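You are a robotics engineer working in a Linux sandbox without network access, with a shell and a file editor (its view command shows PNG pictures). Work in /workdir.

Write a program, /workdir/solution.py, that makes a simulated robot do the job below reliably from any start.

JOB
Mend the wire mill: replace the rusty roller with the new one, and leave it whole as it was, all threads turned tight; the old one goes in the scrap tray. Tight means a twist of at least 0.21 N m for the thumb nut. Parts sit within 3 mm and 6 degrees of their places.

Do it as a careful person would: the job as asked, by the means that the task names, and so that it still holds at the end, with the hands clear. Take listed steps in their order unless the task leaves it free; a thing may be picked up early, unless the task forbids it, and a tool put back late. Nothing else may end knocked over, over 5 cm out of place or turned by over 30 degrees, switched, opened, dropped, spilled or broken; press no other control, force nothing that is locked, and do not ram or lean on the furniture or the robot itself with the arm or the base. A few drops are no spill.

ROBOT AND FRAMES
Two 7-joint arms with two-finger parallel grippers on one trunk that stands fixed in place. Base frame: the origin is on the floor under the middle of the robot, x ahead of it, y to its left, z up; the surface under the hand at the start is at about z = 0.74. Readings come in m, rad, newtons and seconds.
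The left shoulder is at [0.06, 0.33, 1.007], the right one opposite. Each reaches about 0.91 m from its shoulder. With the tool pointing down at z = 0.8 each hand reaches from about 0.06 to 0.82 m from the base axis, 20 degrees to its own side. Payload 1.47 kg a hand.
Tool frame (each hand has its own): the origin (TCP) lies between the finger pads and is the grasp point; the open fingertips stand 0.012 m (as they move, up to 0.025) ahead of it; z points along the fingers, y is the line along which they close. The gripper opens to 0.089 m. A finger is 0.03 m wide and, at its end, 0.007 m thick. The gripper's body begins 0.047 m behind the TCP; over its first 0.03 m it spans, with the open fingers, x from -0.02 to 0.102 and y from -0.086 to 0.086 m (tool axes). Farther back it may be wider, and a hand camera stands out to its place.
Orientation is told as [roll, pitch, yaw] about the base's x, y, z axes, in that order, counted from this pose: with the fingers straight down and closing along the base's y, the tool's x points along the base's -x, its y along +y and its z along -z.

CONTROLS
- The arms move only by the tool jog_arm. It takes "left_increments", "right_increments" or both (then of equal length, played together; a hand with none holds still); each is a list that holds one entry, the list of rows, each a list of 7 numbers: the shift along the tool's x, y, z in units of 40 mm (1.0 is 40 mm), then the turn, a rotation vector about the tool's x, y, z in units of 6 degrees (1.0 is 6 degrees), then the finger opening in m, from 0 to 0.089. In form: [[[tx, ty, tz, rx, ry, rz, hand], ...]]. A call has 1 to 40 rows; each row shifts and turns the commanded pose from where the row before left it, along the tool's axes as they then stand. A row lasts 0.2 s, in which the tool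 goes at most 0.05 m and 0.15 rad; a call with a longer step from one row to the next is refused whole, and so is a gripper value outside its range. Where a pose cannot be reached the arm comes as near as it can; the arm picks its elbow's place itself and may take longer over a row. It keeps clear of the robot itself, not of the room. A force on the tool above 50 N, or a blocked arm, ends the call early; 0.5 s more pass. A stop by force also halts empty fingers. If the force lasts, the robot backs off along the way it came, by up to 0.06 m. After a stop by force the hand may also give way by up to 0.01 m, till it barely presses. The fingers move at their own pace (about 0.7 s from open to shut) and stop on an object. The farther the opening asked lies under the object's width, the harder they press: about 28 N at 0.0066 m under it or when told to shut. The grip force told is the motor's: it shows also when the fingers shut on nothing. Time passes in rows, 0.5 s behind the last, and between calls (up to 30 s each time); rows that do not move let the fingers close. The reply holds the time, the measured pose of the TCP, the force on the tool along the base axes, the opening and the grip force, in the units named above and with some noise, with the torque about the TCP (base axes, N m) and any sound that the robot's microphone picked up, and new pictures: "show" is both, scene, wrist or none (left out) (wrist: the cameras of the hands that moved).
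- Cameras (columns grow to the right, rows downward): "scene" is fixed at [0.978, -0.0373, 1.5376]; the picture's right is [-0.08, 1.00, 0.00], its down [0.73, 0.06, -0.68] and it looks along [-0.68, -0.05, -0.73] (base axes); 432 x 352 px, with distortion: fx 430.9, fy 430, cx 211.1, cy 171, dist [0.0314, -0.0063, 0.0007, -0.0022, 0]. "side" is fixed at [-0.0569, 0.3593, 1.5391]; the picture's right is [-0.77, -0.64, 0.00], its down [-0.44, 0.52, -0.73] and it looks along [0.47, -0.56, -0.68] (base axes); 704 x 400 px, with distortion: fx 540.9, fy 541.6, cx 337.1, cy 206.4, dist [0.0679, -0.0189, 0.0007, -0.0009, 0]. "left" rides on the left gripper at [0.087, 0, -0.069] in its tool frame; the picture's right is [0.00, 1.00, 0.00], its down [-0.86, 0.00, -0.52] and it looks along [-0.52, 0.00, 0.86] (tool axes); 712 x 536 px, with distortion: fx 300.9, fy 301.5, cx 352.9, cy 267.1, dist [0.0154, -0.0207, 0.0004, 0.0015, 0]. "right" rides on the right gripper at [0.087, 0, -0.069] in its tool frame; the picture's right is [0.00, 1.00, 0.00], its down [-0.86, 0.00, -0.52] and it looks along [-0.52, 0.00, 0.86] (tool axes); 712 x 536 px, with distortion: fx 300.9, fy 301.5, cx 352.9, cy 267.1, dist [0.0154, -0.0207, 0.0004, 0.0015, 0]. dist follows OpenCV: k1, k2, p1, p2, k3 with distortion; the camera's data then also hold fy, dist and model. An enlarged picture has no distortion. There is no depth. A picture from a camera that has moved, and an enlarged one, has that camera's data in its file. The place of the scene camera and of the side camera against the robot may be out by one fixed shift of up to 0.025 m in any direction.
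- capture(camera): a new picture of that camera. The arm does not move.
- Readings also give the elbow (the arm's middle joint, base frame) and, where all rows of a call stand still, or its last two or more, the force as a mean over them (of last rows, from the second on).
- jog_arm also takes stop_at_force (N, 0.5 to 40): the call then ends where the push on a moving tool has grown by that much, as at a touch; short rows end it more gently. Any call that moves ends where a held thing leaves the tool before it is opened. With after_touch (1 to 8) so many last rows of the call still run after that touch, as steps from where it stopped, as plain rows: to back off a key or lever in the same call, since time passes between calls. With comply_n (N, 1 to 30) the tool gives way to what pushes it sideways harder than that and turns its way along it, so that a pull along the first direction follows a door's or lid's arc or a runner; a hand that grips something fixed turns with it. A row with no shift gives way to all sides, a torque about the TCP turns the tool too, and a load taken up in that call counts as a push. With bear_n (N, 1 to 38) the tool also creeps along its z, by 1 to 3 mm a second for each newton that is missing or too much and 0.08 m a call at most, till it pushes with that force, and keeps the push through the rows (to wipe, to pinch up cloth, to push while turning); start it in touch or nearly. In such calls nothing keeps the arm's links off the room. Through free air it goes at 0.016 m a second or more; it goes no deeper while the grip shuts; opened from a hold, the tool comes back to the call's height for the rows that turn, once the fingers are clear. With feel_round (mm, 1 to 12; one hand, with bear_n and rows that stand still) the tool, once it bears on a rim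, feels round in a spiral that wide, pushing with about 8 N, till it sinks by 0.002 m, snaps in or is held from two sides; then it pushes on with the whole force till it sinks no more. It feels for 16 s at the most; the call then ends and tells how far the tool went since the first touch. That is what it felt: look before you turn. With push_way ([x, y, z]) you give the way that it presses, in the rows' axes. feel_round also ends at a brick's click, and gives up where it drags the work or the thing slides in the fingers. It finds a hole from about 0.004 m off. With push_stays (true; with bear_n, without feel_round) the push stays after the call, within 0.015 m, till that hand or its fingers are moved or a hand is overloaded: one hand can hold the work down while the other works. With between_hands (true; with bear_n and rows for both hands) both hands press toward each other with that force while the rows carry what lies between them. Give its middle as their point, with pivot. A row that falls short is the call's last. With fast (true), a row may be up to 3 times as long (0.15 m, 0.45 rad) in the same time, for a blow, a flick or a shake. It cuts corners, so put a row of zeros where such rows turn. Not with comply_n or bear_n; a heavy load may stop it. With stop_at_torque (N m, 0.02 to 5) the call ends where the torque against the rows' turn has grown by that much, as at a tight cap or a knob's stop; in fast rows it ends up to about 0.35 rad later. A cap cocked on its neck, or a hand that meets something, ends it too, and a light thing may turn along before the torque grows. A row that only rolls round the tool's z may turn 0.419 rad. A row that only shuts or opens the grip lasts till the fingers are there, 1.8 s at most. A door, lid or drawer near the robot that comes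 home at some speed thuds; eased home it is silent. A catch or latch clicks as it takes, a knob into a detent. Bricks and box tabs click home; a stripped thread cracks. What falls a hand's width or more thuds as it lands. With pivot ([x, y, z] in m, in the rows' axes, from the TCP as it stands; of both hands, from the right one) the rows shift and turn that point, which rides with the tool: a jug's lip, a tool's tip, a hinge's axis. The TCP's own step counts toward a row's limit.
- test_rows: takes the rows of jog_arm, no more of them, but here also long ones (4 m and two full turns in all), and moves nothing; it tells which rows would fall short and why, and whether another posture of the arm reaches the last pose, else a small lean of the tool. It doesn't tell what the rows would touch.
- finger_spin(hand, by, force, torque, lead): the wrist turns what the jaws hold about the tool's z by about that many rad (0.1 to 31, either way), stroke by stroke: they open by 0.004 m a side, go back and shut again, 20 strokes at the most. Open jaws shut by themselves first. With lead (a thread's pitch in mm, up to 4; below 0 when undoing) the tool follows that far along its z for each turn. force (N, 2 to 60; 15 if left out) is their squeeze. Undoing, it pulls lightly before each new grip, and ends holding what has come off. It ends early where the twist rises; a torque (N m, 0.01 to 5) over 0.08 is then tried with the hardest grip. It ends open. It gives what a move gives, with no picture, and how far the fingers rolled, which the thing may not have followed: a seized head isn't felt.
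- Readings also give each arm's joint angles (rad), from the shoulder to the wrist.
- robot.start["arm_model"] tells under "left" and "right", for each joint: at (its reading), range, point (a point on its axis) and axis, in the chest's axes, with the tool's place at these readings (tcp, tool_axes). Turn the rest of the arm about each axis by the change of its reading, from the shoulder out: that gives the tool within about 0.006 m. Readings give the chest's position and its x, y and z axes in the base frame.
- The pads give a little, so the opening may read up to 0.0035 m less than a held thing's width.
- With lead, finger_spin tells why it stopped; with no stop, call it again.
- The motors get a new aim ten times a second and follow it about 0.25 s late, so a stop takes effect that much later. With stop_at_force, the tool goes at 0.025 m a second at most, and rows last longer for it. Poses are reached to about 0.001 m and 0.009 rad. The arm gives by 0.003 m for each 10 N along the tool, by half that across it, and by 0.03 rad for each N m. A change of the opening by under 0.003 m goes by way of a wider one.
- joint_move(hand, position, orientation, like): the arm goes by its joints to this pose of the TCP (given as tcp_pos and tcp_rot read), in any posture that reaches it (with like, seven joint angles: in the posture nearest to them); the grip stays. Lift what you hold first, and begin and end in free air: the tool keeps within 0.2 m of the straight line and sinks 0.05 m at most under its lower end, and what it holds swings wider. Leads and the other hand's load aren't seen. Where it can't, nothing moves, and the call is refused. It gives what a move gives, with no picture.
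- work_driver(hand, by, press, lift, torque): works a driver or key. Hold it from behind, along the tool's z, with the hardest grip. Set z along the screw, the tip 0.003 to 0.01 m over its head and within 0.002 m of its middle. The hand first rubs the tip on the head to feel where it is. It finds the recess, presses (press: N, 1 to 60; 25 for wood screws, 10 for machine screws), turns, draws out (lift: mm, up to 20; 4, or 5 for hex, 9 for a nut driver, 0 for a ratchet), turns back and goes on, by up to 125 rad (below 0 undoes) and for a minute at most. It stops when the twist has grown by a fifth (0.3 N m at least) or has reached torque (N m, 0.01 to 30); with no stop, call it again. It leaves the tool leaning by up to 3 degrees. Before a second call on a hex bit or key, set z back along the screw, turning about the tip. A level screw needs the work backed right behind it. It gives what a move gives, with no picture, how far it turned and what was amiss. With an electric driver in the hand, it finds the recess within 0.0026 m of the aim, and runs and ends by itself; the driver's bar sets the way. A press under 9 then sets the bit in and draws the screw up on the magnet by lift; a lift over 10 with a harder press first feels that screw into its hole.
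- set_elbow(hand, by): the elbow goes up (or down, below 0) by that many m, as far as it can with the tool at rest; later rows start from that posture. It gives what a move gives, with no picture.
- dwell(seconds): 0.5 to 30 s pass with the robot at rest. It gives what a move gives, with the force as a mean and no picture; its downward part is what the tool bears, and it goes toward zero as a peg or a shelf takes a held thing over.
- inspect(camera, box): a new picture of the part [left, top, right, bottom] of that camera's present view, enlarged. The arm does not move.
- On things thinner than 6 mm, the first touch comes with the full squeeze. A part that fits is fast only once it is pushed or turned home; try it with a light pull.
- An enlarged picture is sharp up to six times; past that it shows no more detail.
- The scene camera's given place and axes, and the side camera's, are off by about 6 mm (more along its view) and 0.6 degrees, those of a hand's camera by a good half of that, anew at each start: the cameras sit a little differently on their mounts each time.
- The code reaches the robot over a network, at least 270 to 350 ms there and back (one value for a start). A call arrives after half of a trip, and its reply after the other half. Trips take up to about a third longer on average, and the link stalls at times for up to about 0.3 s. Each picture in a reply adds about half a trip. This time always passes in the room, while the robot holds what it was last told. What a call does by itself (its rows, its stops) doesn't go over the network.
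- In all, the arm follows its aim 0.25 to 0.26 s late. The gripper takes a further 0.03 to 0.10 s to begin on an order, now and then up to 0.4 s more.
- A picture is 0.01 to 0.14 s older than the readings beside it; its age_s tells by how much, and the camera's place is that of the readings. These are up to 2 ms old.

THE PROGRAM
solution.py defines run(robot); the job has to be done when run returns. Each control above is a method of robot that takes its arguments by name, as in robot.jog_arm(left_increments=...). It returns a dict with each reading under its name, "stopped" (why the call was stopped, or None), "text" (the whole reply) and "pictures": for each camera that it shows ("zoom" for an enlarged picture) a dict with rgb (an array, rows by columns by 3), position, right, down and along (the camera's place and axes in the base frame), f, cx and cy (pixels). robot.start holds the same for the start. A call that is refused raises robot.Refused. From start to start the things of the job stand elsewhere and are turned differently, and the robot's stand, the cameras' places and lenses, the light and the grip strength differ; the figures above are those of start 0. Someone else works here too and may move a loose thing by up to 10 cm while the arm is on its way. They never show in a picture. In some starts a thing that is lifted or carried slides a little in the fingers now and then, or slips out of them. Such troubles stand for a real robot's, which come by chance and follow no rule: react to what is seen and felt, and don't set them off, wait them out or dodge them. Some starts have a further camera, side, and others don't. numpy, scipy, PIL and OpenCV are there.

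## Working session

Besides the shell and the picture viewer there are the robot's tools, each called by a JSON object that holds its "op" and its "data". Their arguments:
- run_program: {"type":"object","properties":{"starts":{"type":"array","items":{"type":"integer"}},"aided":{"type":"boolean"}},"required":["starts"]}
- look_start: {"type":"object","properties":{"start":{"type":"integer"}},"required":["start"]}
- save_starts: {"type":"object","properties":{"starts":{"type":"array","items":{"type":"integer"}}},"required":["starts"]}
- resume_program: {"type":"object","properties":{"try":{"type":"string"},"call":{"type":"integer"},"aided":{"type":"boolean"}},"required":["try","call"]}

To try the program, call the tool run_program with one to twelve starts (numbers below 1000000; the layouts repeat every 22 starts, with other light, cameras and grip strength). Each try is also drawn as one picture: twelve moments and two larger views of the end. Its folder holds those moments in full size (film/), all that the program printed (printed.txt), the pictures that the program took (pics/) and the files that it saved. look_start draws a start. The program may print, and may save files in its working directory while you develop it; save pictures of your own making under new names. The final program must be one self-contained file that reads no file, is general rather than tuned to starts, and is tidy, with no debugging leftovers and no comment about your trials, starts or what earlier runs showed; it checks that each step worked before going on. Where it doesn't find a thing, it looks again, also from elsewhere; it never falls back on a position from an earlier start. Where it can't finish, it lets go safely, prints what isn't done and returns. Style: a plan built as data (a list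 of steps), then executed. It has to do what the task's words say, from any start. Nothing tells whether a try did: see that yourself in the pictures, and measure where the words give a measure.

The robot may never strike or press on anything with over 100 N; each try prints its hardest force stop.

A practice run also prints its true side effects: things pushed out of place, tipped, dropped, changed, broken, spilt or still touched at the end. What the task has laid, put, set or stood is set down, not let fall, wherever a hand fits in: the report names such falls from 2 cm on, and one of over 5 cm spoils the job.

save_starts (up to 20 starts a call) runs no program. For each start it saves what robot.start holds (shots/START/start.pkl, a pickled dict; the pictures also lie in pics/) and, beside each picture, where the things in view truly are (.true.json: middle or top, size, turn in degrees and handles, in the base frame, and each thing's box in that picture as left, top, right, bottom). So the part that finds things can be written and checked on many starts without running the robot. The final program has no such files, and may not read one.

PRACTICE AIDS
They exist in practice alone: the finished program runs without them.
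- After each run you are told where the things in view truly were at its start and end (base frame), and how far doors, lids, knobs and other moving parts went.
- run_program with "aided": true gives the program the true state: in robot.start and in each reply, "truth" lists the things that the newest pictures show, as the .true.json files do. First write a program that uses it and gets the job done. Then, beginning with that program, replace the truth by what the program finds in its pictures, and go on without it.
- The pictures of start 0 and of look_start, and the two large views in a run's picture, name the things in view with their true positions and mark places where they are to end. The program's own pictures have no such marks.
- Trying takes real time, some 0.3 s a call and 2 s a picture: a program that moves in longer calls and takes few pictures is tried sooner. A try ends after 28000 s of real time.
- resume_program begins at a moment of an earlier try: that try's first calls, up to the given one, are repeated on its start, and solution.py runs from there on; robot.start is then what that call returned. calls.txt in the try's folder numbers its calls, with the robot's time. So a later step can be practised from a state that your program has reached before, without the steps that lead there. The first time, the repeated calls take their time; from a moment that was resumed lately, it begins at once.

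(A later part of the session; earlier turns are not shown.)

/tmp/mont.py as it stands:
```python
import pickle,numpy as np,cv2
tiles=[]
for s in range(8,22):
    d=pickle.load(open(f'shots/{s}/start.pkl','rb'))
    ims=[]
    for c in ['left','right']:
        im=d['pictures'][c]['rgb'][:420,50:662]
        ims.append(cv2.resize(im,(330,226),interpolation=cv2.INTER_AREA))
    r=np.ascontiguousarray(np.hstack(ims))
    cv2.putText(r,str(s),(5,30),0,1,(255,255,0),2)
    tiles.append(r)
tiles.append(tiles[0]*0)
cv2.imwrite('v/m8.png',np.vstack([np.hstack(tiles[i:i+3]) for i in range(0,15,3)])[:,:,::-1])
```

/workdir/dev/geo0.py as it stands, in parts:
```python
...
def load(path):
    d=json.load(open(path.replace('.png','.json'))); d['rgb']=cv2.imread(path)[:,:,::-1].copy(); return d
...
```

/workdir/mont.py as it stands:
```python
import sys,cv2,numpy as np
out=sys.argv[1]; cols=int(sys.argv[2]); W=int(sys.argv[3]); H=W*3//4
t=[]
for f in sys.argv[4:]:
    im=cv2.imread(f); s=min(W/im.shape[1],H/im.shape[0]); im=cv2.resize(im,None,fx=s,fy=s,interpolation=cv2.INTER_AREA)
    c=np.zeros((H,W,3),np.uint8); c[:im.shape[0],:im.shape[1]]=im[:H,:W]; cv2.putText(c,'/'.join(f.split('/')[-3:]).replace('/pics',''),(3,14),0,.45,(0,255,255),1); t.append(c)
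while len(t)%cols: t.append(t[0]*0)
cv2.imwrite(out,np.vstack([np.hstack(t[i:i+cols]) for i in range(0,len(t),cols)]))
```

```bash
cd /workdir; ls; ls dev runs shots/0 shots/0/pics; cat lib0.py; cat dev/geo0.py
```

```text
dev
e1.py
lib0.py
mont.py
pics
runs
shots
solution.py
start0
v
dev:
col.py
dims.json
dims_out.json
geo0.py
leaf.py
meas.py

runs:
003_start9
004_start9
005_start9
006_start9
007_start9
008_start9
009_start9
010_start6
011_start9
012_start10
012_start12
012_start31
012_start9
013_start9

shots/0:
pics
start.pkl

shots/0/pics:
000_left.json
000_left.png
000_left.true.json
000_right.json
000_right.png
000_right.true.json
000_scene.json
000_scene.png
000_scene.true.json
000_side.json
000_side.png
000_side.true.json
import numpy as np, cv2, pickle
from scipy.spatial.transform import Rotation as Rot
np.set_printoptions(suppress=True)
R0=np.diag([-1.,1.,-1.])
def rot_of(rpy): return Rot.from_euler('xyz',rpy).as_matrix()@R0
def ori(yaw,pitch=0,roll=0):
    return Rot.from_euler('xyz',[roll,pitch,yaw],degrees=True).as_matrix()@R0
STD=('t:','left_','right_','chest')
def extra(o): return ' | '.join(l for l in o['text'].split('\n') if not l.startswith(STD) and 'joints allow' not in l)
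class Arm:
    def __init__(s,robot,hand,st):
        s.r=robot; s.h=hand; s.sync(st); s.g=min(.089,st[hand+'_gripper_width'])
    def rows(s,p,R,g,step=.04,ang=.12,n=None):
        p=np.array(p,float)
        rv=Rot.from_matrix(s.R.T@R).as_rotvec()
        n=n or int(max(1,np.ceil(np.linalg.norm(p-s.p)/step),np.ceil(np.linalg.norm(rv)/ang)))
        out=[]; Rc=s.R.copy(); d=(p-s.p)/n
        for i in range(n):
            out.append(list(Rc.T@d/.04)+list(np.degrees(rv/n)/6)+[g])
            Rc=Rc@Rot.from_rotvec(rv/n).as_matrix()
        return [[float(x) for x in r] for r in out]
    def go(s,p=None,R=None,g=None,step=.04,still=0,n=None,**kw):
        p=s.p if p is None else np.array(p,float); R=s.R if R is None else R; g=s.g if g is None else g
        rows=s.rows(p,R,g,step,n=n)+[[0,0,0,0,0,0,g]]*still
        for i in range(0,len(rows),40):
            o=s.r.jog_arm(**{s.h+'_increments':[rows[i:i+40]]},**kw)
        s.g=g
        s.show(o,p,R)
        return o
    def fine(s,p,R,k=2,**kw):
        s.go(p,R)
        for i in range(k-1): o=s.go(p,R,**kw)
        return o
    def up(s,dz,**kw): return s.go(s.p+[0,0,dz],**kw)
    def grip(s,g,**kw):
        o=s.r.jog_arm(**{s.h+'_increments':[[[0,0,0,0,0,0,g]]*3]},**kw); s.g=g; s.show(o); return o
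    def sync(s,o):
        s.p=np.array(o[s.h+'_tcp_pos']); s.R=rot_of(o[s.h+'_tcp_rot']); s.o=o
    def spin(s,**kw):
        o=s.r.finger_spin(hand=s.h,**kw); print('spin',kw); s.show(o); return o
    def show(s,o,p=None,R=None):
        h=s.h; s.sync(o)
        e='' if p is None else 'err %s %s'%(np.round((s.p-p)*1e3,1),np.round(np.degrees(Rot.from_matrix(s.R@R.T).as_rotvec()),1))
        print('t',o['t'],h[0],o[h+'_tcp_pos'],np.round(np.degrees(o[h+'_tcp_rot']),1),e,'F',o[h+'_contact_force'],'T',o[h+'_ft_torque'],'w',o[h+'_gripper_width'],o[h+'_grasp_force'],'q',np.round(o[h+'_joint angles'],2)[[3,6]],extra(o)[:110])
def proj(pic,P):
    d=np.atleast_2d(P)-pic['position']
    z=d@pic['along']; return np.c_[pic['cx']+pic['f']*(d@pic['right'])/z,pic['cy']+pic['f']*(d@pic['down'])/z]
def zoom(robot,cam,pic,P,half):
    u,v=proj(pic,P)[0]
    return robot.inspect(camera=cam,box=[int(max(0,u-half)),int(max(0,v-half*.75)),int(min(711,u+half)),int(min(535,v+half*.75))])
def truth(o,*names,near=None):
    for t in o.get('truth',[]):
        if any(n in t['name'] for n in names) and (near is None or np.hypot(*(np.array(t['centre'][:2])-near[:2]))<.06): print('   truth',t['name'],t.get('centre'),t['yaw'],t.get('tilt'),t.get('foot_top_z'))
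def roll(A,ang,g,dz=0,rate=.41,pre=(),post=(),**kw):
    n=int(np.ceil(abs(ang)/rate))
    rows=[[0,0,0,0,0,0,x] for x in pre]+[[0,0,dz/n/.04,0,0,float(np.degrees(ang/n)/6),g]]*n+[[0,0,0,0,0,0,x] for x in post]
    o=A.r.jog_arm(**{A.h+'_increments':[rows]},**kw); A.g=rows[-1][-1]; A.show(o); return o
def yaw_of(A): 
    y=np.degrees(A.o[A.h+'_tcp_rot'][2]); q=np.degrees(A.o[A.h+'_joint angles'][6])
    return y+360*np.round((q+150-y)/360)
def turn_to(A,p,yaw,g=None):
    y0=yaw_of(A); p0=A.p.copy(); p=np.array(p,float)
    k=int(np.ceil(abs(yaw-y0)/150)) or 1
    for i in range(1,k+1): o=A.go(p0+(p-p0)*i/k,ori(y0+(yaw-y0)*i/k),g)
    return o
def setdown(A,z):
    A.go([A.p[0],A.p[1],z+.006]); o=A.up(-.012,step=.002,stop_at_force=4)
def unscrew(L,N):
    turn_to(L,N+[0,0,.95],0,.045)
    L.fine(N+[0,0,.905],ori(0))
    for k in range(9):
        o=roll(L,-5.45,.026,dz=-.0011,pre=[.026])
        if k>=5:
            o=L.up(.005,stop_at_force=5,step=.002)
            if not o['stopped']: return
        o=roll(L,o['left_joint angles'][6]+2.7,.04,pre=[.04])
        L.go(N+[0,0,.905+.0011*(k+1)])
import numpy as np, cv2, json, glob, pickle
from scipy.spatial.transform import Rotation as Rot
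np.set_printoptions(suppress=True,linewidth=160,precision=4)
def load(path):
    d=json.load(open(path.replace('.png','.json'))); d['rgb']=cv2.imread(path)[:,:,::-1].copy(); return d
def pose(p,yaw=0.):
    T=np.eye(4); T[:3,:3]=Rot.from_euler('z',yaw).as_matrix(); T[:3,3]=p; return T
def twist(d):
    T=np.eye(4); T[:3,:3]=Rot.from_rotvec(d[3:]).as_matrix(); T[:3,3]=d[:3]; return T
def ap(T,P): return P@T[:3,:3].T+T[:3,3]
class View:
    def __init__(s,pic):
        s.rgb=pic['rgb']; s.T0=np.eye(4); s.T0[:3]=np.c_[pic['right'],pic['down'],pic['along'],pic['position']]
        s.T0[:3,:3]=Rot.from_matrix(s.T0[:3,:3]).as_matrix()
        s.f=np.array([pic['f'],pic.get('fy',pic['f'])]); s.c=np.array([pic['cx'],pic['cy']]); s.k=np.array(pic.get('dist',np.zeros(5)),float)
        s.img=cv2.GaussianBlur(np.sqrt(s.rgb.astype(np.float32)/255),(0,0),.7)
        s.T=s.T0
    def project(s,P,T=None):
        T=s.T if T is None else T
        q=(P-T[:3,3])@T[:3,:3]; z=np.maximum(q[...,2],1e-3); x=q[...,0]/z; y=q[...,1]/z
        r=np.minimum(x*x+y*y,2.5); k1,k2,p1,p2,k3=s.k; g=1+r*(k1+r*(k2+r*k3))
        return np.stack([x*g+2*p1*x*y+p2*(r+2*x*x),y*g+p1*(r+2*y*y)+2*p2*x*y],-1)*s.f+s.c
def box(x,y,z,r=.001): return ('box',np.array([x[0],y[0],z[0]]),np.array([x[1],y[1],z[1]]),r)
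def rod(ax,c,span,r): 
    lo=np.insert(np.array(c)-r,ax,span[0]); hi=np.insert(np.array(c)+r,ax,span[1]); return ('rod',lo,hi,ax)
def hidden(P,eye,solids):
    d=eye-P; L=np.linalg.norm(d,axis=1); d=d/L[:,None]; d[np.abs(d)<1e-9]=1e-9; out=np.zeros(len(P),bool)
    for kind,lo,hi,e in solids:
        m=.0006 if kind=='box' else .0003
        a=(lo+m-P)/d; b=(hi-m-P)/d; t0=np.minimum(a,b); t1=np.maximum(a,b)
        if kind=='box': t0=t0.max(1); t1=t1.min(1)
        else:
            o=[i for i in range(3) if i!=e]; q=(P-(lo+hi)/2)[:,o]; v=d[:,o]; r=(hi-lo)[o[0]]/2-m
            A=(v*v).sum(1); B=(q*v).sum(1); D=B*B-A*((q*q).sum(1)-r*r); sq=np.sqrt(np.maximum(D,0))
            t0=np.maximum(t0[:,e],(-B-sq)/A); t1=np.where(D>0,np.minimum(t1[:,e],(-B+sq)/A),-1)
        out|=(t1>np.maximum(t0,0))&(t0<L)
    return out
def edges(solid,eye,N=14):
    """fixed-size list of points, tangents, ok flags, silhouette flags"""
    kind,lo,hi,e=solid; c=(lo+hi)/2; h=(hi-lo)/2; I=np.eye(3); out=[]; s=np.linspace(-.88,.88,N)[:,None]
    if kind=='box':
        for a in range(3):
            b,d=(a+1)%3,(a+2)%3
            for sb in(-1,1):
                for sd in(-1,1):
                    P=c+sb*(h[b]-e)*I[b]+sd*(h[d]-e)*I[d]+s*h[a]*I[a]
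                    v=eye-P[0]; fb,fd=sb*v[b]>0,sd*v[d]>0
                    n=np.cross(I[a],v); n/=np.linalg.norm(n); bis=(sb*I[b]+sd*I[d])/2**.5
                    n=n*np.sign(n@bis) if fb!=fd else bis
                    out.append((P+e*n,np.tile(I[a],(N,1)),np.full(N,fb or fd),np.full(N,fb!=fd)))
    else:
        b,d=(e+1)%3,(e+2)%3; r=h[b]; v=eye-c; a0=np.arctan2(v[d],v[b]); w=np.arccos(min(1,r/np.hypot(v[b],v[d])))
        for sg in(-1,1):
            n=np.cos(a0+sg*w)*I[b]+np.sin(a0+sg*w)*I[d]
            out.append((c+r*n+s*h[e]*I[e],np.tile(I[e],(N,1)),np.full(N,w>0),np.full(N,True)))
            t=np.linspace(0,2*np.pi,2*N,endpoint=False)[:,None]; n=np.cos(t)*I[b]+np.sin(t)*I[d]; P=c+sg*h[e]*I[e]+r*n
            cap=sg*(eye-P)[:,e]>0; side=((eye-P)*n).sum(1)>0
            out.append((P,-np.sin(t)*I[b]+np.cos(t)*I[d],cap|side,cap!=side))
    return [np.concatenate(x) for x in zip(*out)]
def all_edges(solids,eye): return [np.concatenate(x) for x in zip(*[edges(s,eye) for s in solids])]
def sample(img,uv): 
    uv=uv.astype(np.float32); return cv2.remap(img,uv[...,0],uv[...,1],cv2.INTER_LINEAR,borderMode=cv2.BORDER_REPLICATE)
def search(view,uv,n,L):
    s=np.arange(-L-1,L+1.01,.5); pr=sample(view.img,uv[:,None]+s[None,:,None]*n[:,None])
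    g=np.linalg.norm(pr[:,2:]-pr[:,:-2],axis=2); s=s[1:-1]
    gg=g*np.exp(-.5*(s/L)**2); i=gg[:,1:-1].argmax(1)+1; k=np.arange(len(i))
    a,b,c=g[k,i-1],g[k,i],g[k,i+1]; ok=(b>=a)&(b>=c)&(b>.03)
    return s[i]+.25*(a-c)/np.minimum(a-2*b+c,-1e-6),ok
```

```bash
cd /workdir; cat dev/meas.py; cat e1.py; cat shots/0/pics/000_scene.true.json; cat shots/0/pics/000_left.json
```

```text
from geo0 import *
import sys
D=dict(px=.1,py=.05,pt=.012,ui=.037,uo=.053,uw=.0275,sw=.0128,ut=.113,sb=.06,pr=.01,ptop=.12,sr=.004,st=.146,bx=.082,by=.036,wr=.008,
 cw=.02,ct=.045, bl=.095,bw=.016,b0=.121,b1=.137,nr=.0158,n0=.142,n1=.154,cr=.009,
 rr=.015,rl=.034,k0=.037,k1=.052,kw=.012,kh=.015,ar=.006,a1=.0555,g0=.055,g1=.064,gr=.014,hz=.035,h0=.106,h1=.154,hr=.009,hole=.005)
try: D.update(json.load(open('dims.json')))
except FileNotFoundError: pass
def frame(d):
    S=[box((-d['px'],d['px']),(-d['py'],d['py']),(0,d['pt']),.002),box((-d['ui'],d['ui']),(-d['cw'],d['cw']),(0,d['ct']),.002),rod(0,(0,d['hz']),(d['h0'],d['h1']),d['hr'])]
    for s in(-1,1):
        x=sorted((s*d['ui'],s*d['uo']))
        S+=[box(x,(-d['uw'],d['uw']),(0,d['sb'])),box(x,(-d['uw'],-d['sw']),(0,d['ut']),.0015),box(x,(d['sw'],d['uw']),(0,d['ut']),.0015)]
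        S+=[rod(2,(s*.079,0),(0,d['ptop']),d['pr']),rod(2,(s*.079,0),(d['ptop'],d['st']),d['sr'])]
        S+=[rod(2,(s*d['bx'],t*d['by']),(0,d['pt']+.001),d['wr']) for t in(-1,1)]
    return S
def roller(d,z=0):
    return [rod(0,(0,z),(-d['rl'],d['rl']),d['rr']),rod(0,(0,z),(-d['a1'],0),d['ar']),rod(0,(0,z),(d['g0'],d['g1']),d['gr'])]+[box(sorted((s*d['k0'],s*d['k1'])),(-d['kw'],d['kw']),(z-d['kh'],z+d['kh']),.0015) for s in(-1,1)]
def bridge(d): return [box((-d['bl'],d['bl']),(-d['bw'],d['bw']),(d['b0'],d['b1']),.0005)]
def nuts(d): return [rod(2,(s*.079,0),sp,r) for s in(-1,1) for sp,r in(((d['n0'],d['n1']),d['nr']),((d['b1'],d['n0']),d['cr']))]
full=lambda d:frame(d)+roller(d,.075)+roller(d,.1055)+bridge(d)+nuts(d)
M=pose([.47,.03,.74],-np.pi/2); NR=pose([.508,.198,.755],np.radians(32))@pose([-.005,0,0])
R='../runs/'
shots=[(R+'003_start9/pics/006_zoom.png',full,0),(R+'003_start9/pics/008_zoom.png',full,0),(R+'003_start9/pics/010_zoom.png',full,0),(R+'003_start9/pics/009_left.png',full,0),
 (R+'011_start9/pics/100_left.png',lambda d:frame(d)+roller(d,.075)+roller(d,.1055),0),(R+'011_start9/pics/114_left.png',lambda d:frame(d)+roller(d,.075),0),(R+'011_start9/pics/128_left.png',frame,0),
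 (R+'011_start9/pics/117_left.png',lambda d:frame(d)+roller(d,.075),0),(R+'011_start9/pics/089_left.png',lambda d:frame(d)+roller(d,.075)+roller(d,.1055)+bridge(d),0),
 (R+'003_start9/pics/014_zoom.png',roller,1),(R+'004_start9/pics/011_zoom.png',roller,1),(R+'004_start9/pics/015_zoom.png',roller,1),(R+'004_start9/pics/018_zoom.png',roller,1)]
V=[View(load(s[0])) for s in shots]
keys=[k for k in D if k not in('hole',)]
def unpack(x):
    d=dict(D); d.update(zip(keys,x[9:])); return d,twist(x[:6]),[M,NR@pose([x[6],x[7],0],x[8])]
x=np.r_[D.get('x',np.zeros(9)),[D[k] for k in keys if k!='x']]; keys=[k for k in keys if k!='x']; x0=x.copy()
def pts(x,i):
    d,C,Ts=unpack(x); v=V[i]; T=Ts[shots[i][2]]; Tc=v.T0@C; eye=ap(np.linalg.inv(T),Tc[:3,3]); S=shots[i][1](d)
    P,t,ok,sil=all_edges(S,eye); return S,eye,P,t,ok,T,Tc
for it,L in enumerate(eval(sys.argv[1])):
    J=[];r=[]; free=range(9) if it<int(sys.argv[2]) else range(len(x))
    for i,v in enumerate(V):
        S,eye,P,t,ok,T,Tc=pts(x,i); ok&=~hidden(P,eye,S); uv=v.project(ap(T,P),Tc); ok&=(uv>8).all(1)&(uv<np.array(v.rgb.shape[1::-1])-8).all(1)&(ap(T,P)[:,2]>.7405)
        uv=uv[ok]; tt=v.project(ap(T,P+t*1e-4),Tc)[ok]-uv; n=np.c_[-tt[:,1],tt[:,0]]/np.linalg.norm(tt,axis=1)[:,None]
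        ppm=v.f[0]/np.linalg.norm(P[ok]-eye,axis=1)/1e3; Lp=max(2,L*np.median(ppm))
        s,good=search(v,uv,n,Lp); w=good/np.sqrt(1+(s/(Lp/3))**2)/np.maximum(1,ppm/3)
        Ji=np.zeros((len(s),len(x)))
        for k in free:
            y=x.copy(); y[k]+=1e-6; _,_,P2,_,_,T2,Tc2=pts(y,i); Ji[:,k]=np.clip(((v.project(ap(T2,P2[ok]),Tc2)-uv)*n).sum(1)/1e-6,-1e5,1e5)
        J.append(Ji*w[:,None]); r.append(s*w)
    J=np.vstack(J+[np.eye(len(x))*100]); r=np.concatenate(r+[(x0-x)*100]); x=x+np.linalg.lstsq(J,r,rcond=None)[0]; print(L,r.std(),x[:9]*1e3)
d=unpack(x)[0]; d['x']=list(x[:9]); print({k:round(float(v)*1e3,1) for k,v in d.items() if k!='x'}); json.dump(d,open('dims_out.json','w'))
for i,v in enumerate(V):
    S,eye,P,t,ok,T,Tc=pts(x,i); ok&=~hidden(P,eye,S); im=np.ascontiguousarray((v.img*255).astype(np.uint8)[:,:,::-1])
    for u in v.project(ap(T,P[ok]),Tc): cv2.circle(im,tuple(int(a) for a in np.clip(u,-99,999)*16),14,(0,255,0),-1,cv2.LINE_AA,4)
    cv2.imwrite(f'../v/o{i}.png',im)
def run(robot):
    st=robot.start
    Arm.show=lambda s,o,p=None,R=None: s.sync(o)
    L=Arm(robot,'left',st); Rr=Arm(robot,'right',st)
    Rr.go([.30,-.45,1.1])
    N=np.array([.47,.109,0])
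    turn_to(L,N+[0,0,.95],300,.045)
    L.fine(N+[0,0,.905],ori(300))
    L.grip(.015)
    def step(a,**kw):
        o=robot.jog_arm(left_increments=[[[0,0,0,0,0,a/6,.015]]+[[0,0,0,0,0,0,.015]]*2],**kw)
        T=[o['left_ft_torque'][2]]+[robot.dwell(seconds=.5)['left_ft_torque'][2] for i in range(2)]
        print('yaw %.0f'%np.degrees(o['left_tcp_rot'][2]),'T %.2f'%np.mean(T),T,o['left_gripper_width'],[t['yaw'] for t in o['truth'] if 'nut' in t['name']][0],extra(o)[:80])
    for k in range(15): step(20)
    truth(robot.capture(camera='left'),'nut','bridge','grooved','rusty')
    L.grip(.045)
{"time_s": 0.0, "things": [{"name": "new roller", "centre": [0.517, 0.158, 0.755], "size": [0.121, 0.03, 0.03], "yaw": -16.0, "tilt": 0, "foot_top_z": [0.74, 0.77], "box": [316, 244, 341, 303]}, {"name": "grooved roller", "centre": [0.47, -0.075, 0.846], "size": [0.121, 0.03, 0.03], "yaw": -90.0, "tilt": 0, "foot_top_z": [0.83, 0.861], "box": [183, 217, 245, 228]}, {"name": "mill bridge", "centre": [0.47, -0.07, 0.869], "size": [0.19, 0.032, 0.016], "yaw": -90.0, "tilt": 0, "foot_top_z": [0.861, 0.877], "box": [165, 201, 267, 222]}, {"name": "thumb nut", "centre": [0.47, 0.009, 0.885], "size": [0.032, 0.032, 0.017], "yaw": -90.0, "tilt": 0, "foot_top_z": [0.877, 0.894], "box": [250, 199, 267, 216]}, {"name": "thumb nut", "centre": [0.47, -0.149, 0.885], "size": [0.032, 0.032, 0.017], "yaw": -90.0, "tilt": 0, "foot_top_z": [0.877, 0.894], "box": [166, 195, 183, 212]}, {"name": "rusty roller", "centre": [0.47, -0.075, 0.815], "size": [0.121, 0.03, 0.03], "yaw": -90.0, "tilt": 0, "foot_top_z": [0.8, 0.83], "box": [184, 225, 244, 237]}, {"name": "scrap", "top": [0.341, -0.032, 0.744], "size": [0.164, 0.089], "yaw": -92.0}, {"name": "scrap tray", "centre": [0.341, -0.032, 0.752], "size":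 [0.17, 0.095, 0.024], "yaw": -92.0, "tilt": 0, "foot_top_z": [0.74, 0.764], "box": [199, 178, 274, 221]}, {"name": "wire mill leaflet", "centre": [0.698, -0.12, 0.873], "size": [0.42, 0.193, 0.265], "yaw": -71.0, "tilt": 0, "foot_top_z": [0.74, 1.005], "box": [17, 280, 333, 355]}]}{"position": [0.2845, 0.1253, 1.2168], "right": [0.0019, 1.0, 0.0002], "down": [0.8555, -0.0017, 0.5179], "along": [0.5179, -0.0009, -0.8555], "f": 300.9, "cx": 352.9, "cy": 267.1, "fy": 301.5, "dist": [0.0154, -0.0207, 0.0004, 0.0015, 0], "model": "radial", "age_s": 0.037}
```

```bash
cd /workdir; cat dev/dims_out.json; echo; cat dev/col.py; cat dev/leaf.py; python3 - <<'E'
import pickle
s=pickle.load(open('shots/0/start.pkl','rb'))
for k,v in s.items():
    if k=='pictures': print(k,{a:list(b.keys()) for a,b in v.items()})
    else: print(k,v)
E
python3 - <<'E'
import pickle
for i in range(42):
    s=pickle.load(open(f'/workdir/shots/{i}/start.pkl','rb'))
    print(i,list(s['pictures']),s['left_tcp_pos'],s['right_tcp_pos'],s['left_tcp_rot'], s['pictures']['scene']['position'], s['pictures']['scene']['rgb'].shape)
E
```

```text
{"px": 0.09903179829494675, "py": 0.04989616087848326, "pt": 0.01389877487326902, "ui": 0.0365673070593515, "uo": 0.053098091437459805, "uw": 0.028021303592570566, "sw": 0.012064405219351966, "ut": 0.11381558556661016, "sb": 0.05977055660445755, "pr": 0.008768902495541131, "ptop": 0.12364591582476411, "sr": 0.003330395163581473, "st": 0.14538694280180905, "bx": 0.08177815039202946, "by": 0.036203691510461856, "wr": 0.00707389569841872, "cw": 0.020499238788136875, "ct": 0.0457245471824503, "bl": 0.094503159783883, "bw": 0.01597498856217943, "b0": 0.12466945955882255, "b1": 0.1363618508754609, "nr": 0.01549765316467499, "n0": 0.14150966619604197, "n1": 0.15311263489007929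, "cr": 0.008820353967003272, "rr": 0.014821524145036739, "rl": 0.03535050636676425, "k0": 0.03670892992588279, "k1": 0.05291092396831903, "kw": 0.010929858295769066, "kh": 0.015516672007571902, "ar": 0.005866954791669215, "a1": 0.05531458265546813, "g0": 0.05579916203526997, "g1": 0.06357767820381671, "gr": 0.015192925887276583, "hz": 0.028047499625838617, "h0": 0.10393004630023968, "h1": 0.15141379260761464, "hr": 0.008737112333028154, "hole": 0.005, "x": [0.00012923879256077032, -0.00035753034532757676, -0.0011610398948089591, 0.0018782255142998424, 0.0003275488211932425, -0.00025282505623098767, 0.00020737887995325396, -0.00017715070049569806, 0.007821213007413095]}
from geo0 import *
tiles=[]
for s in [0,5,6,9,11,13,17,18,19,21]:
  d=pickle.load(open(f'../shots/{s}/start.pkl','rb'))
  for c in ['left','right']:
    v=View(d['pictures'][c]); th=json.load(open(f'../shots/{s}/pics/000_left.true.json'))['things']
    t=[t for t in th if t['name']=='new roller'][0]; u=v.project(np.array(t['centre'])).astype(int)
    im=cv2.getRectSubPix(v.rgb,(130,130),(float(u[0]),float(u[1]))); f=cv2.GaussianBlur(im.astype(np.float32),(0,0),.8)+8
    w=np.log(f[...,0]/f[...,2]); 
    W=cv2.applyColorMap(np.clip(w*128+20,0,255).astype(np.uint8),cv2.COLORMAP_TURBO)
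    tiles.append(cv2.resize(np.hstack([im[:,:,::-1],W]),None,fx=1.5,fy=1.5))
cv2.imwrite('../v/a.png',np.vstack([np.hstack(tiles[i:i+4]) for i in range(0,20,4)]))
from geo0 import *
v=View(load('../runs/003_start9/pics/002_left.png')); T=pose([.804,.056,.74],np.radians(-103))
a=np.radians(27); xs=np.arange(-.24,.24,.001); ss=np.arange(.33,-.03,-.001); X,S=np.meshgrid(xs,ss)
P=np.stack([X,-.0945+S*np.sin(a),S*np.cos(a)],-1); im=sample(v.rgb,v.project(ap(T,P)))[:,:,::-1].copy()
cv2.rectangle(im,(30,33),(450,330),(0,255,0),1)
for x in range(40,480,50): cv2.putText(im,str(x-240),(x-10,355),0,.35,(0,0,255))
for y in range(30,331,50): cv2.putText(im,str(330-y),(0,y+4),0,.35,(0,0,255))
d=pickle.load(open('../shots/19/start.pkl','rb')); v=View(d['pictures']['right']); T=pose([.358,-.139,.764],np.radians(95))
X,Y=np.meshgrid(np.arange(-.12,.12,.0005),np.arange(.09,-.09,-.0005)); im2=sample(v.rgb,v.project(ap(T,np.stack([X,Y,X*0],-1))))[:360,:480,::-1].copy()
cv2.rectangle(im2,(70,85),(410,275),(0,255,0),1)
cv2.imwrite('../v/a.png',cv2.resize(np.hstack([im[:360],im2]),None,fx=1.5,fy=1.5))
stopped None
text t: 0.0
left_tcp_pos: [0.3709, 0.1263, 1.1469]
left_tcp_rot: [0.0, 0.0, 0.0]
left_contact_force: [-0.1, -0.6, 0.3]
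left_ft_torque: [0.0, 0.02, -0.03]
left_gripper_width: 0.0885
left_grasp_force: 0.0
left_joint angles: [0.918, -0.339, -0.26, 1.85, -0.086, 1.618, -2.475]
left_elbow: [0.0411, 0.3748, 1.3034]
right_tcp_pos: [0.4027, -0.228, 1.0772]
right_tcp_rot: [0.0, 0.0, 0.0]
right_contact_force: [0.8, 0.2, 0.2]
right_ft_torque: [0.0, -0.02, -0.02]
right_gripper_width: 0.0885
right_grasp_force: 0.1
right_joint angles: [1.354, -0.642, -0.763, 2.101, -0.428, 1.539, -2.426]
right_elbow: [0.0645, -0.48, 1.2653]
chest position: [0.0, -0.0001, 1.0071]
chest axes: [[1.0, -0.0004, 0.0], [0.0004, 1.0, 0.0], [0.0, 0.0, 1.0]]
t 0.0
left_tcp_pos [0.3709, 0.1263, 1.1469]
left_tcp_rot [0.0, 0.0, 0.0]
left_contact_force [-0.1, -0.6, 0.3]
left_ft_torque [0.0, 0.02, -0.03]
left_gripper_width 0.0885
left_grasp_force 0.0
left_joint angles [0.918, -0.339, -0.26, 1.85, -0.086, 1.618, -2.475]
left_elbow [0.0411, 0.3748, 1.3034]
right_tcp_pos [0.4027, -0.228, 1.0772]
right_tcp_rot [0.0, 0.0, 0.0]
right_contact_force [0.8, 0.2, 0.2]
right_ft_torque [0.0, -0.02, -0.02]
right_gripper_width 0.0885
right_grasp_force 0.1
right_joint angles [1.354, -0.642, -0.763, 2.101, -0.428, 1.539, -2.426]
right_elbow [0.0645, -0.48, 1.2653]
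chest position [0.0, -0.0001, 1.0071]
chest axes [[1.0, -0.0004, 0.0], [0.0004, 1.0, 0.0], [0.0, 0.0, 1.0]]
pictures {'scene': ['position', 'right', 'down', 'along', 'f', 'cx', 'cy', 'fy', 'dist', 'model', 'age_s', 'rgb'], 'right': ['position', 'right', 'down', 'along', 'f', 'cx', 'cy', 'fy', 'dist', 'model', 'age_s', 'rgb'], 'left': ['position', 'right', 'down', 'along', 'f', 'cx', 'cy', 'fy', 'dist', 'model', 'age_s', 'rgb'], 'side': ['position', 'right', 'down', 'along', 'f', 'cx', 'cy', 'fy', 'dist', 'model', 'age_s', 'rgb']}
arm_model {'left': {'at': [0.91752, -0.3379, -0.26075, 1.8504, -0.08604, 1.61844, -2.47523], 'range': [[-3.05433, 3.05433], [-2.02458, 2.05949], [-3.05433, 3.05433], [-0.05236, 3.15905], [-3.05433, 3.05433], [-1.65806, 3.10669], [-3.05433, 3.05433]], 'point': [[0.06, 0.33, 0.0], [0.06, 0.33, 0.0], [0.001, 0.4071, 0.2764], [0.0408, 0.3774, 0.2932], [0.3108, 0.1732, 0.3867], [0.3108, 0.1732, 0.3867], [0.3706, 0.1263, 0.2897]], 'axis': [[0.0, 0.0, -1.0], [0.7941, 0.6078, 0.0], [0.2015, -0.2632, -0.9435], [0.6194, 0.7804, -0.0855], [-0.7849, 0.6178, -0.0475], [0.6185, 0.7858, 0.0004], [-0.0002, -0.0004, 1.0]], 'slides': [False, False, False, False, False, False, False], 'tcp': [0.3706, 0.1263, 0.1399], 'tool_axes': [[-1.0, 0.0004, -0.0002], [0.0004, 1.0, 0.0004], [0.0002, 0.0004, -1.0]]}, 'right': {'at': [1.3542, -0.64228, -0.76271, 2.10173, -0.42708, 1.53851, -2.42583], 'range': [[-3.05433, 3.05433], [-2.02458, 2.05949], [-3.05433, 3.05433], [-0.05236, 3.15905], [-3.05433, 3.05433], [-1.65806, 3.10669], [-3.05433, 3.05433]], 'point': [[0.06, -0.33, 0.0], [0.06, -0.33, 0.0], [0.0223, -0.5014, 0.2346], [0.0642, -0.4795, 0.2573], [0.3454, -0.2777, 0.3169], [0.3454, -0.2777, 0.3169], [0.4027, -0.2278, 0.2199]], 'axis': [[0.0, 0.0, 1.0], [-0.9766, 0.2149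, 0.0], [-0.1288, -0.5851, 0.8007], [-0.5871, 0.6957, 0.4139], [0.7544, 0.6557, -0.032], [-0.656, 0.7547, -0.0001], [0.0003, 0.0001, -1.0]], 'slides': [False, False, False, False, False, False, False], 'tcp': [0.4028, -0.2278, 0.0701], 'tool_axes': [[-1.0, 0.0002, -0.0003], [0.0002, 1.0, 0.0001], [0.0003, 0.0001, -1.0]]}}
0 ['scene', 'right', 'left', 'side'] [0.3709, 0.1263, 1.1469] [0.4027, -0.228, 1.0772] [0.0, 0.0, 0.0] [ 0.978  -0.0373  1.5376] (352, 432, 3)
1 ['scene', 'right', 'left', 'side'] [0.3527, 0.1706, 1.1008] [0.3744, -0.1146, 1.1334] [0.0, 0.0, 0.0] [ 0.7014 -0.6452  1.3909] (352, 432, 3)
2 ['scene', 'right', 'left', 'side'] [0.3877, -0.0555, 1.0915] [0.355, -0.5016, 1.1233] [0.0, 0.0, 0.0] [-0.0027 -1.1576  1.6531] (352, 432, 3)
3 ['scene', 'right', 'left', 'side'] [0.3468, 0.1818, 1.106] [0.3759, -0.1101, 1.0947] [0.0, 0.0, 0.0] [0.2867 0.5752 1.4595] (352, 432, 3)
4 ['scene', 'right', 'left', 'side'] [0.3933, 0.2442, 1.1312] [0.3729, -0.1197, 1.0986] [0.0, -0.002, 0.0] [0.1894 0.972  1.5935] (352, 432, 3)
5 ['scene', 'right', 'left', 'side'] [0.3162, 0.231, 1.1391] [0.3815, -0.0881, 1.0891] [0.0, 0.0, 0.0] [ 0.5019 -0.6749  1.4276] (352, 432, 3)
6 ['scene', 'right', 'left', 'side'] [0.3797, 0.2647, 1.0954] [0.3756, -0.1118, 1.0745] [0.0, 0.0, 0.0] [ 0.5294 -0.4795  1.576 ] (352, 432, 3)
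7 ['scene', 'right', 'left', 'side'] [0.384, 0.2582, 1.0959] [0.3847, -0.073, 1.1729] [0.0, 0.0, 0.0] [ 0.8203 -0.4649  1.4316] (352, 432, 3)
8 ['scene', 'right', 'left', 'side'] [0.3205, 0.2248, 1.1352] [0.3717, -0.1234, 1.0955] [0.0, 0.0, 0.0] [0.0461 0.925  1.592 ] (352, 432, 3)
9 ['scene', 'right', 'left', 'side'] [0.3454, 0.1845, 1.1215] [0.372, -0.1231, 1.0888] [0.0, 0.0, 0.0] [0.0213 1.5149 1.2948] (352, 432, 3)
10 ['scene', 'right', 'left', 'side'] [0.3489, 0.1777, 1.1576] [0.3698, -0.1291, 1.1735] [0.0, 0.0, -0.002] [-0.1817  0.4004  1.4237] (352, 432, 3)
11 ['scene', 'right', 'left', 'side'] [0.3427, 0.1892, 1.1319] [0.3794, -0.0974, 1.0884] [0.0, 0.0, 0.0] [0.0953 0.0226 1.627 ] (352, 432, 3)
12 ['scene', 'right', 'left', 'side'] [0.4174, 0.1998, 1.1297] [0.3762, -0.1091, 1.1736] [0.0, 0.0, 0.0] [0.2451 0.6893 1.496 ] (352, 432, 3)
13 ['scene', 'right', 'left', 'side'] [0.3652, 0.1414, 1.0889] [0.4049, -0.2237, 1.0781] [0.0, 0.0, 0.0] [0.2131 0.1393 2.0692] (352, 432, 3)
14 ['scene', 'right', 'left', 'side'] [0.3399, 0.1945, 1.1171] [0.377, -0.1054, 1.0878] [0.0, 0.0, 0.0] [ 0.5594 -0.5304  1.5224] (352, 432, 3)
15 ['scene', 'right', 'left', 'side'] [0.3393, 0.1957, 1.1319] [0.3847, -0.0728, 1.1588] [0.0, 0.0, 0.0] [ 0.6391 -0.8036  1.7411] (352, 432, 3)
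16 ['scene', 'right', 'left', 'side'] [0.3765, 0.109, 1.1742] [0.4071, -0.2198, 1.0844] [0.0, 0.0, 0.0] [0.3298 0.4982 1.5878] (352, 432, 3)
17 ['scene', 'right', 'left', 'side'] [0.372, 0.1224, 1.1107] [0.3536, -0.1681, 1.1573] [0.0, 0.0, 0.0] [ 0.863  -0.7604  1.4166] (352, 432, 3)
18 ['scene', 'right', 'left', 'side'] [0.3705, 0.2774, 1.1074] [0.3718, -0.1228, 1.1483] [0.0, 0.0, 0.0] [ 0.8531 -0.4751  1.518 ] (352, 432, 3)
19 ['scene', 'right', 'left', 'side'] [0.3667, 0.1373, 1.132] [0.3945, -0.2417, 1.0871] [0.0, 0.0, 0.0] [ 1.200e-03 -4.074e-01  1.536e+00] (352, 432, 3)
20 ['scene', 'right', 'left', 'side'] [0.3179, -0.0412, 1.1371] [0.3057, -0.4171, 1.1557] [0.0, 0.0, -0.001] [ 0.0977 -1.0391  1.3923] (352, 432, 3)
21 ['scene', 'right', 'left', 'side'] [0.355, 0.1653, 1.1466] [0.3836, -0.0789, 1.0722] [0.0, 0.0, 0.0] [ 1.0041 -0.5913  1.3546] (352, 432, 3)
22 ['scene', 'right', 'left', 'side'] [0.3808, 0.091, 1.1246] [0.3893, -0.2498, 1.1123] [0.0, 0.0, 0.0] [-0.1334  0.3447  1.4835] (352, 432, 3)
23 ['scene', 'right', 'left', 'side'] [0.3914, 0.2474, 1.089] [0.3707, -0.1261, 1.1136] [0.0, 0.0, 0.0] [ 0.7113 -0.805   1.7556] (352, 432, 3)
24 ['scene', 'right', 'left', 'side'] [0.3144, -0.0617, 1.1709] [0.3699, -0.4633, 1.0815] [0.0, 0.0, 0.0] [ 0.8882 -0.6639  1.4677] (352, 432, 3)
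25 ['scene', 'right', 'left', 'side'] [0.4653, 0.1951, 1.0736] [0.3799, -0.0951, 1.1271] [0.0, 0.0, 0.0] [ 0.1084 -0.626   1.3533] (352, 432, 3)
26 ['scene', 'right', 'left', 'side'] [0.399, 0.2344, 1.1232] [0.3773, -0.1048, 1.1113] [0.0, -0.002, 0.0] [ 0.9378 -0.1594  1.5721] (352, 432, 3)
27 ['scene', 'right', 'left', 'side'] [0.3357, 0.2017, 1.1774] [0.3696, -0.1285, 1.0739] [0.0, 0.0, 0.0] [ 0.6024 -0.6298  1.4886] (352, 432, 3)
28 ['scene', 'right', 'left', 'side'] [0.3758, 0.27, 1.1218] [0.3704, -0.1268, 1.175] [0.0, 0.0, 0.0] [ 0.743  -0.5598  1.472 ] (352, 432, 3)
29 ['scene', 'right', 'left', 'side'] [0.3141, 0.2336, 1.1564] [0.3813, -0.0886, 1.1433] [0.0, 0.0, 0.0] [ 0.5773 -0.3923  1.59  ] (352, 432, 3)
30 ['scene', 'right', 'left', 'side'] [0.4177, 0.1996, 1.083] [0.3644, -0.1432, 1.1478] [0.0, 0.0, 0.0] [ 0.194  -0.6379  1.4041] (352, 432, 3)
31 ['scene', 'right', 'left', 'side'] [0.3375, 0.1987, 1.1468] [0.3637, -0.1449, 1.0986] [0.0, 0.0, 0.0] [0.2709 0.8982 1.7514] (352, 432, 3)
32 ['scene', 'right', 'left', 'side'] [0.337, 0.1993, 1.1655] [0.3751, -0.1125, 1.1158] [0.0, 0.0, -0.002] [0.9288 0.5162 1.8979] (352, 432, 3)
33 ['scene', 'right', 'left', 'side'] [0.4212, 0.3247, 1.1335] [0.386, -0.067, 1.1469] [0.0, 0.0, 0.0] [ 1.1107 -0.8172  1.5957] (352, 432, 3)
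34 ['scene', 'right', 'left', 'side'] [0.3548, 0.1655, 1.1044] [0.3679, -0.1343, 1.1566] [0.0, 0.0, 0.0] [-0.1317 -0.3974  1.5322] (352, 432, 3)
35 ['scene', 'right', 'left', 'side'] [0.3684, 0.1322, 1.151] [0.3522, -0.1707, 1.1079] [0.0, 0.0, 0.0] [ 0.0855 -0.666   1.1398] (352, 432, 3)
36 ['scene', 'right', 'left', 'side'] [0.3238, 0.2201, 1.1692] [0.3802, -0.0939, 1.0956] [0.0, 0.0, 0.0] [ 0.638  -0.4784  1.571 ] (352, 432, 3)
37 ['scene', 'right', 'left', 'side'] [0.3322, 0.2077, 1.1637] [0.3802, -0.0938, 1.0967] [0.0, 0.0, 0.0] [ 0.611  -0.5691  1.467 ] (352, 432, 3)
38 ['scene', 'right', 'left', 'side'] [0.3767, 0.1062, 1.0969] [0.3393, -0.1956, 1.1467] [0.0, 0.0, 0.0] [-0.0423  1.0483  1.9853] (352, 432, 3)
39 ['scene', 'right', 'left', 'side'] [0.3828, 0.0822, 1.1008] [0.3346, -0.203, 1.1272] [0.0, 0.0, 0.0] [ 0.73   -0.7906  1.4338] (352, 432, 3)
40 ['scene', 'right', 'left', 'side'] [0.3295, 0.2116, 1.1605] [0.3849, -0.0715, 1.1016] [0.0, 0.0, 0.0] [ 0.8549 -0.4719  1.5201] (352, 432, 3)
41 ['scene', 'right', 'left', 'side'] [0.3852, 0.0703, 1.1566] [0.387, -0.2537, 1.0804] [0.0, 0.0, 0.0] [-0.1913 -0.3615  1.4099] (352, 432, 3)
```

```bash
cd /workdir; python3 mont.py v/m.png 4 500 $(for i in 0 3 6 13; do for c in scene left right side; do f=shots/$i/pics/000_$c.png; [ -f $f ] && echo $f || echo shots/$i/pics/000_scene.png; done; done)
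```

```text
(no output)
```

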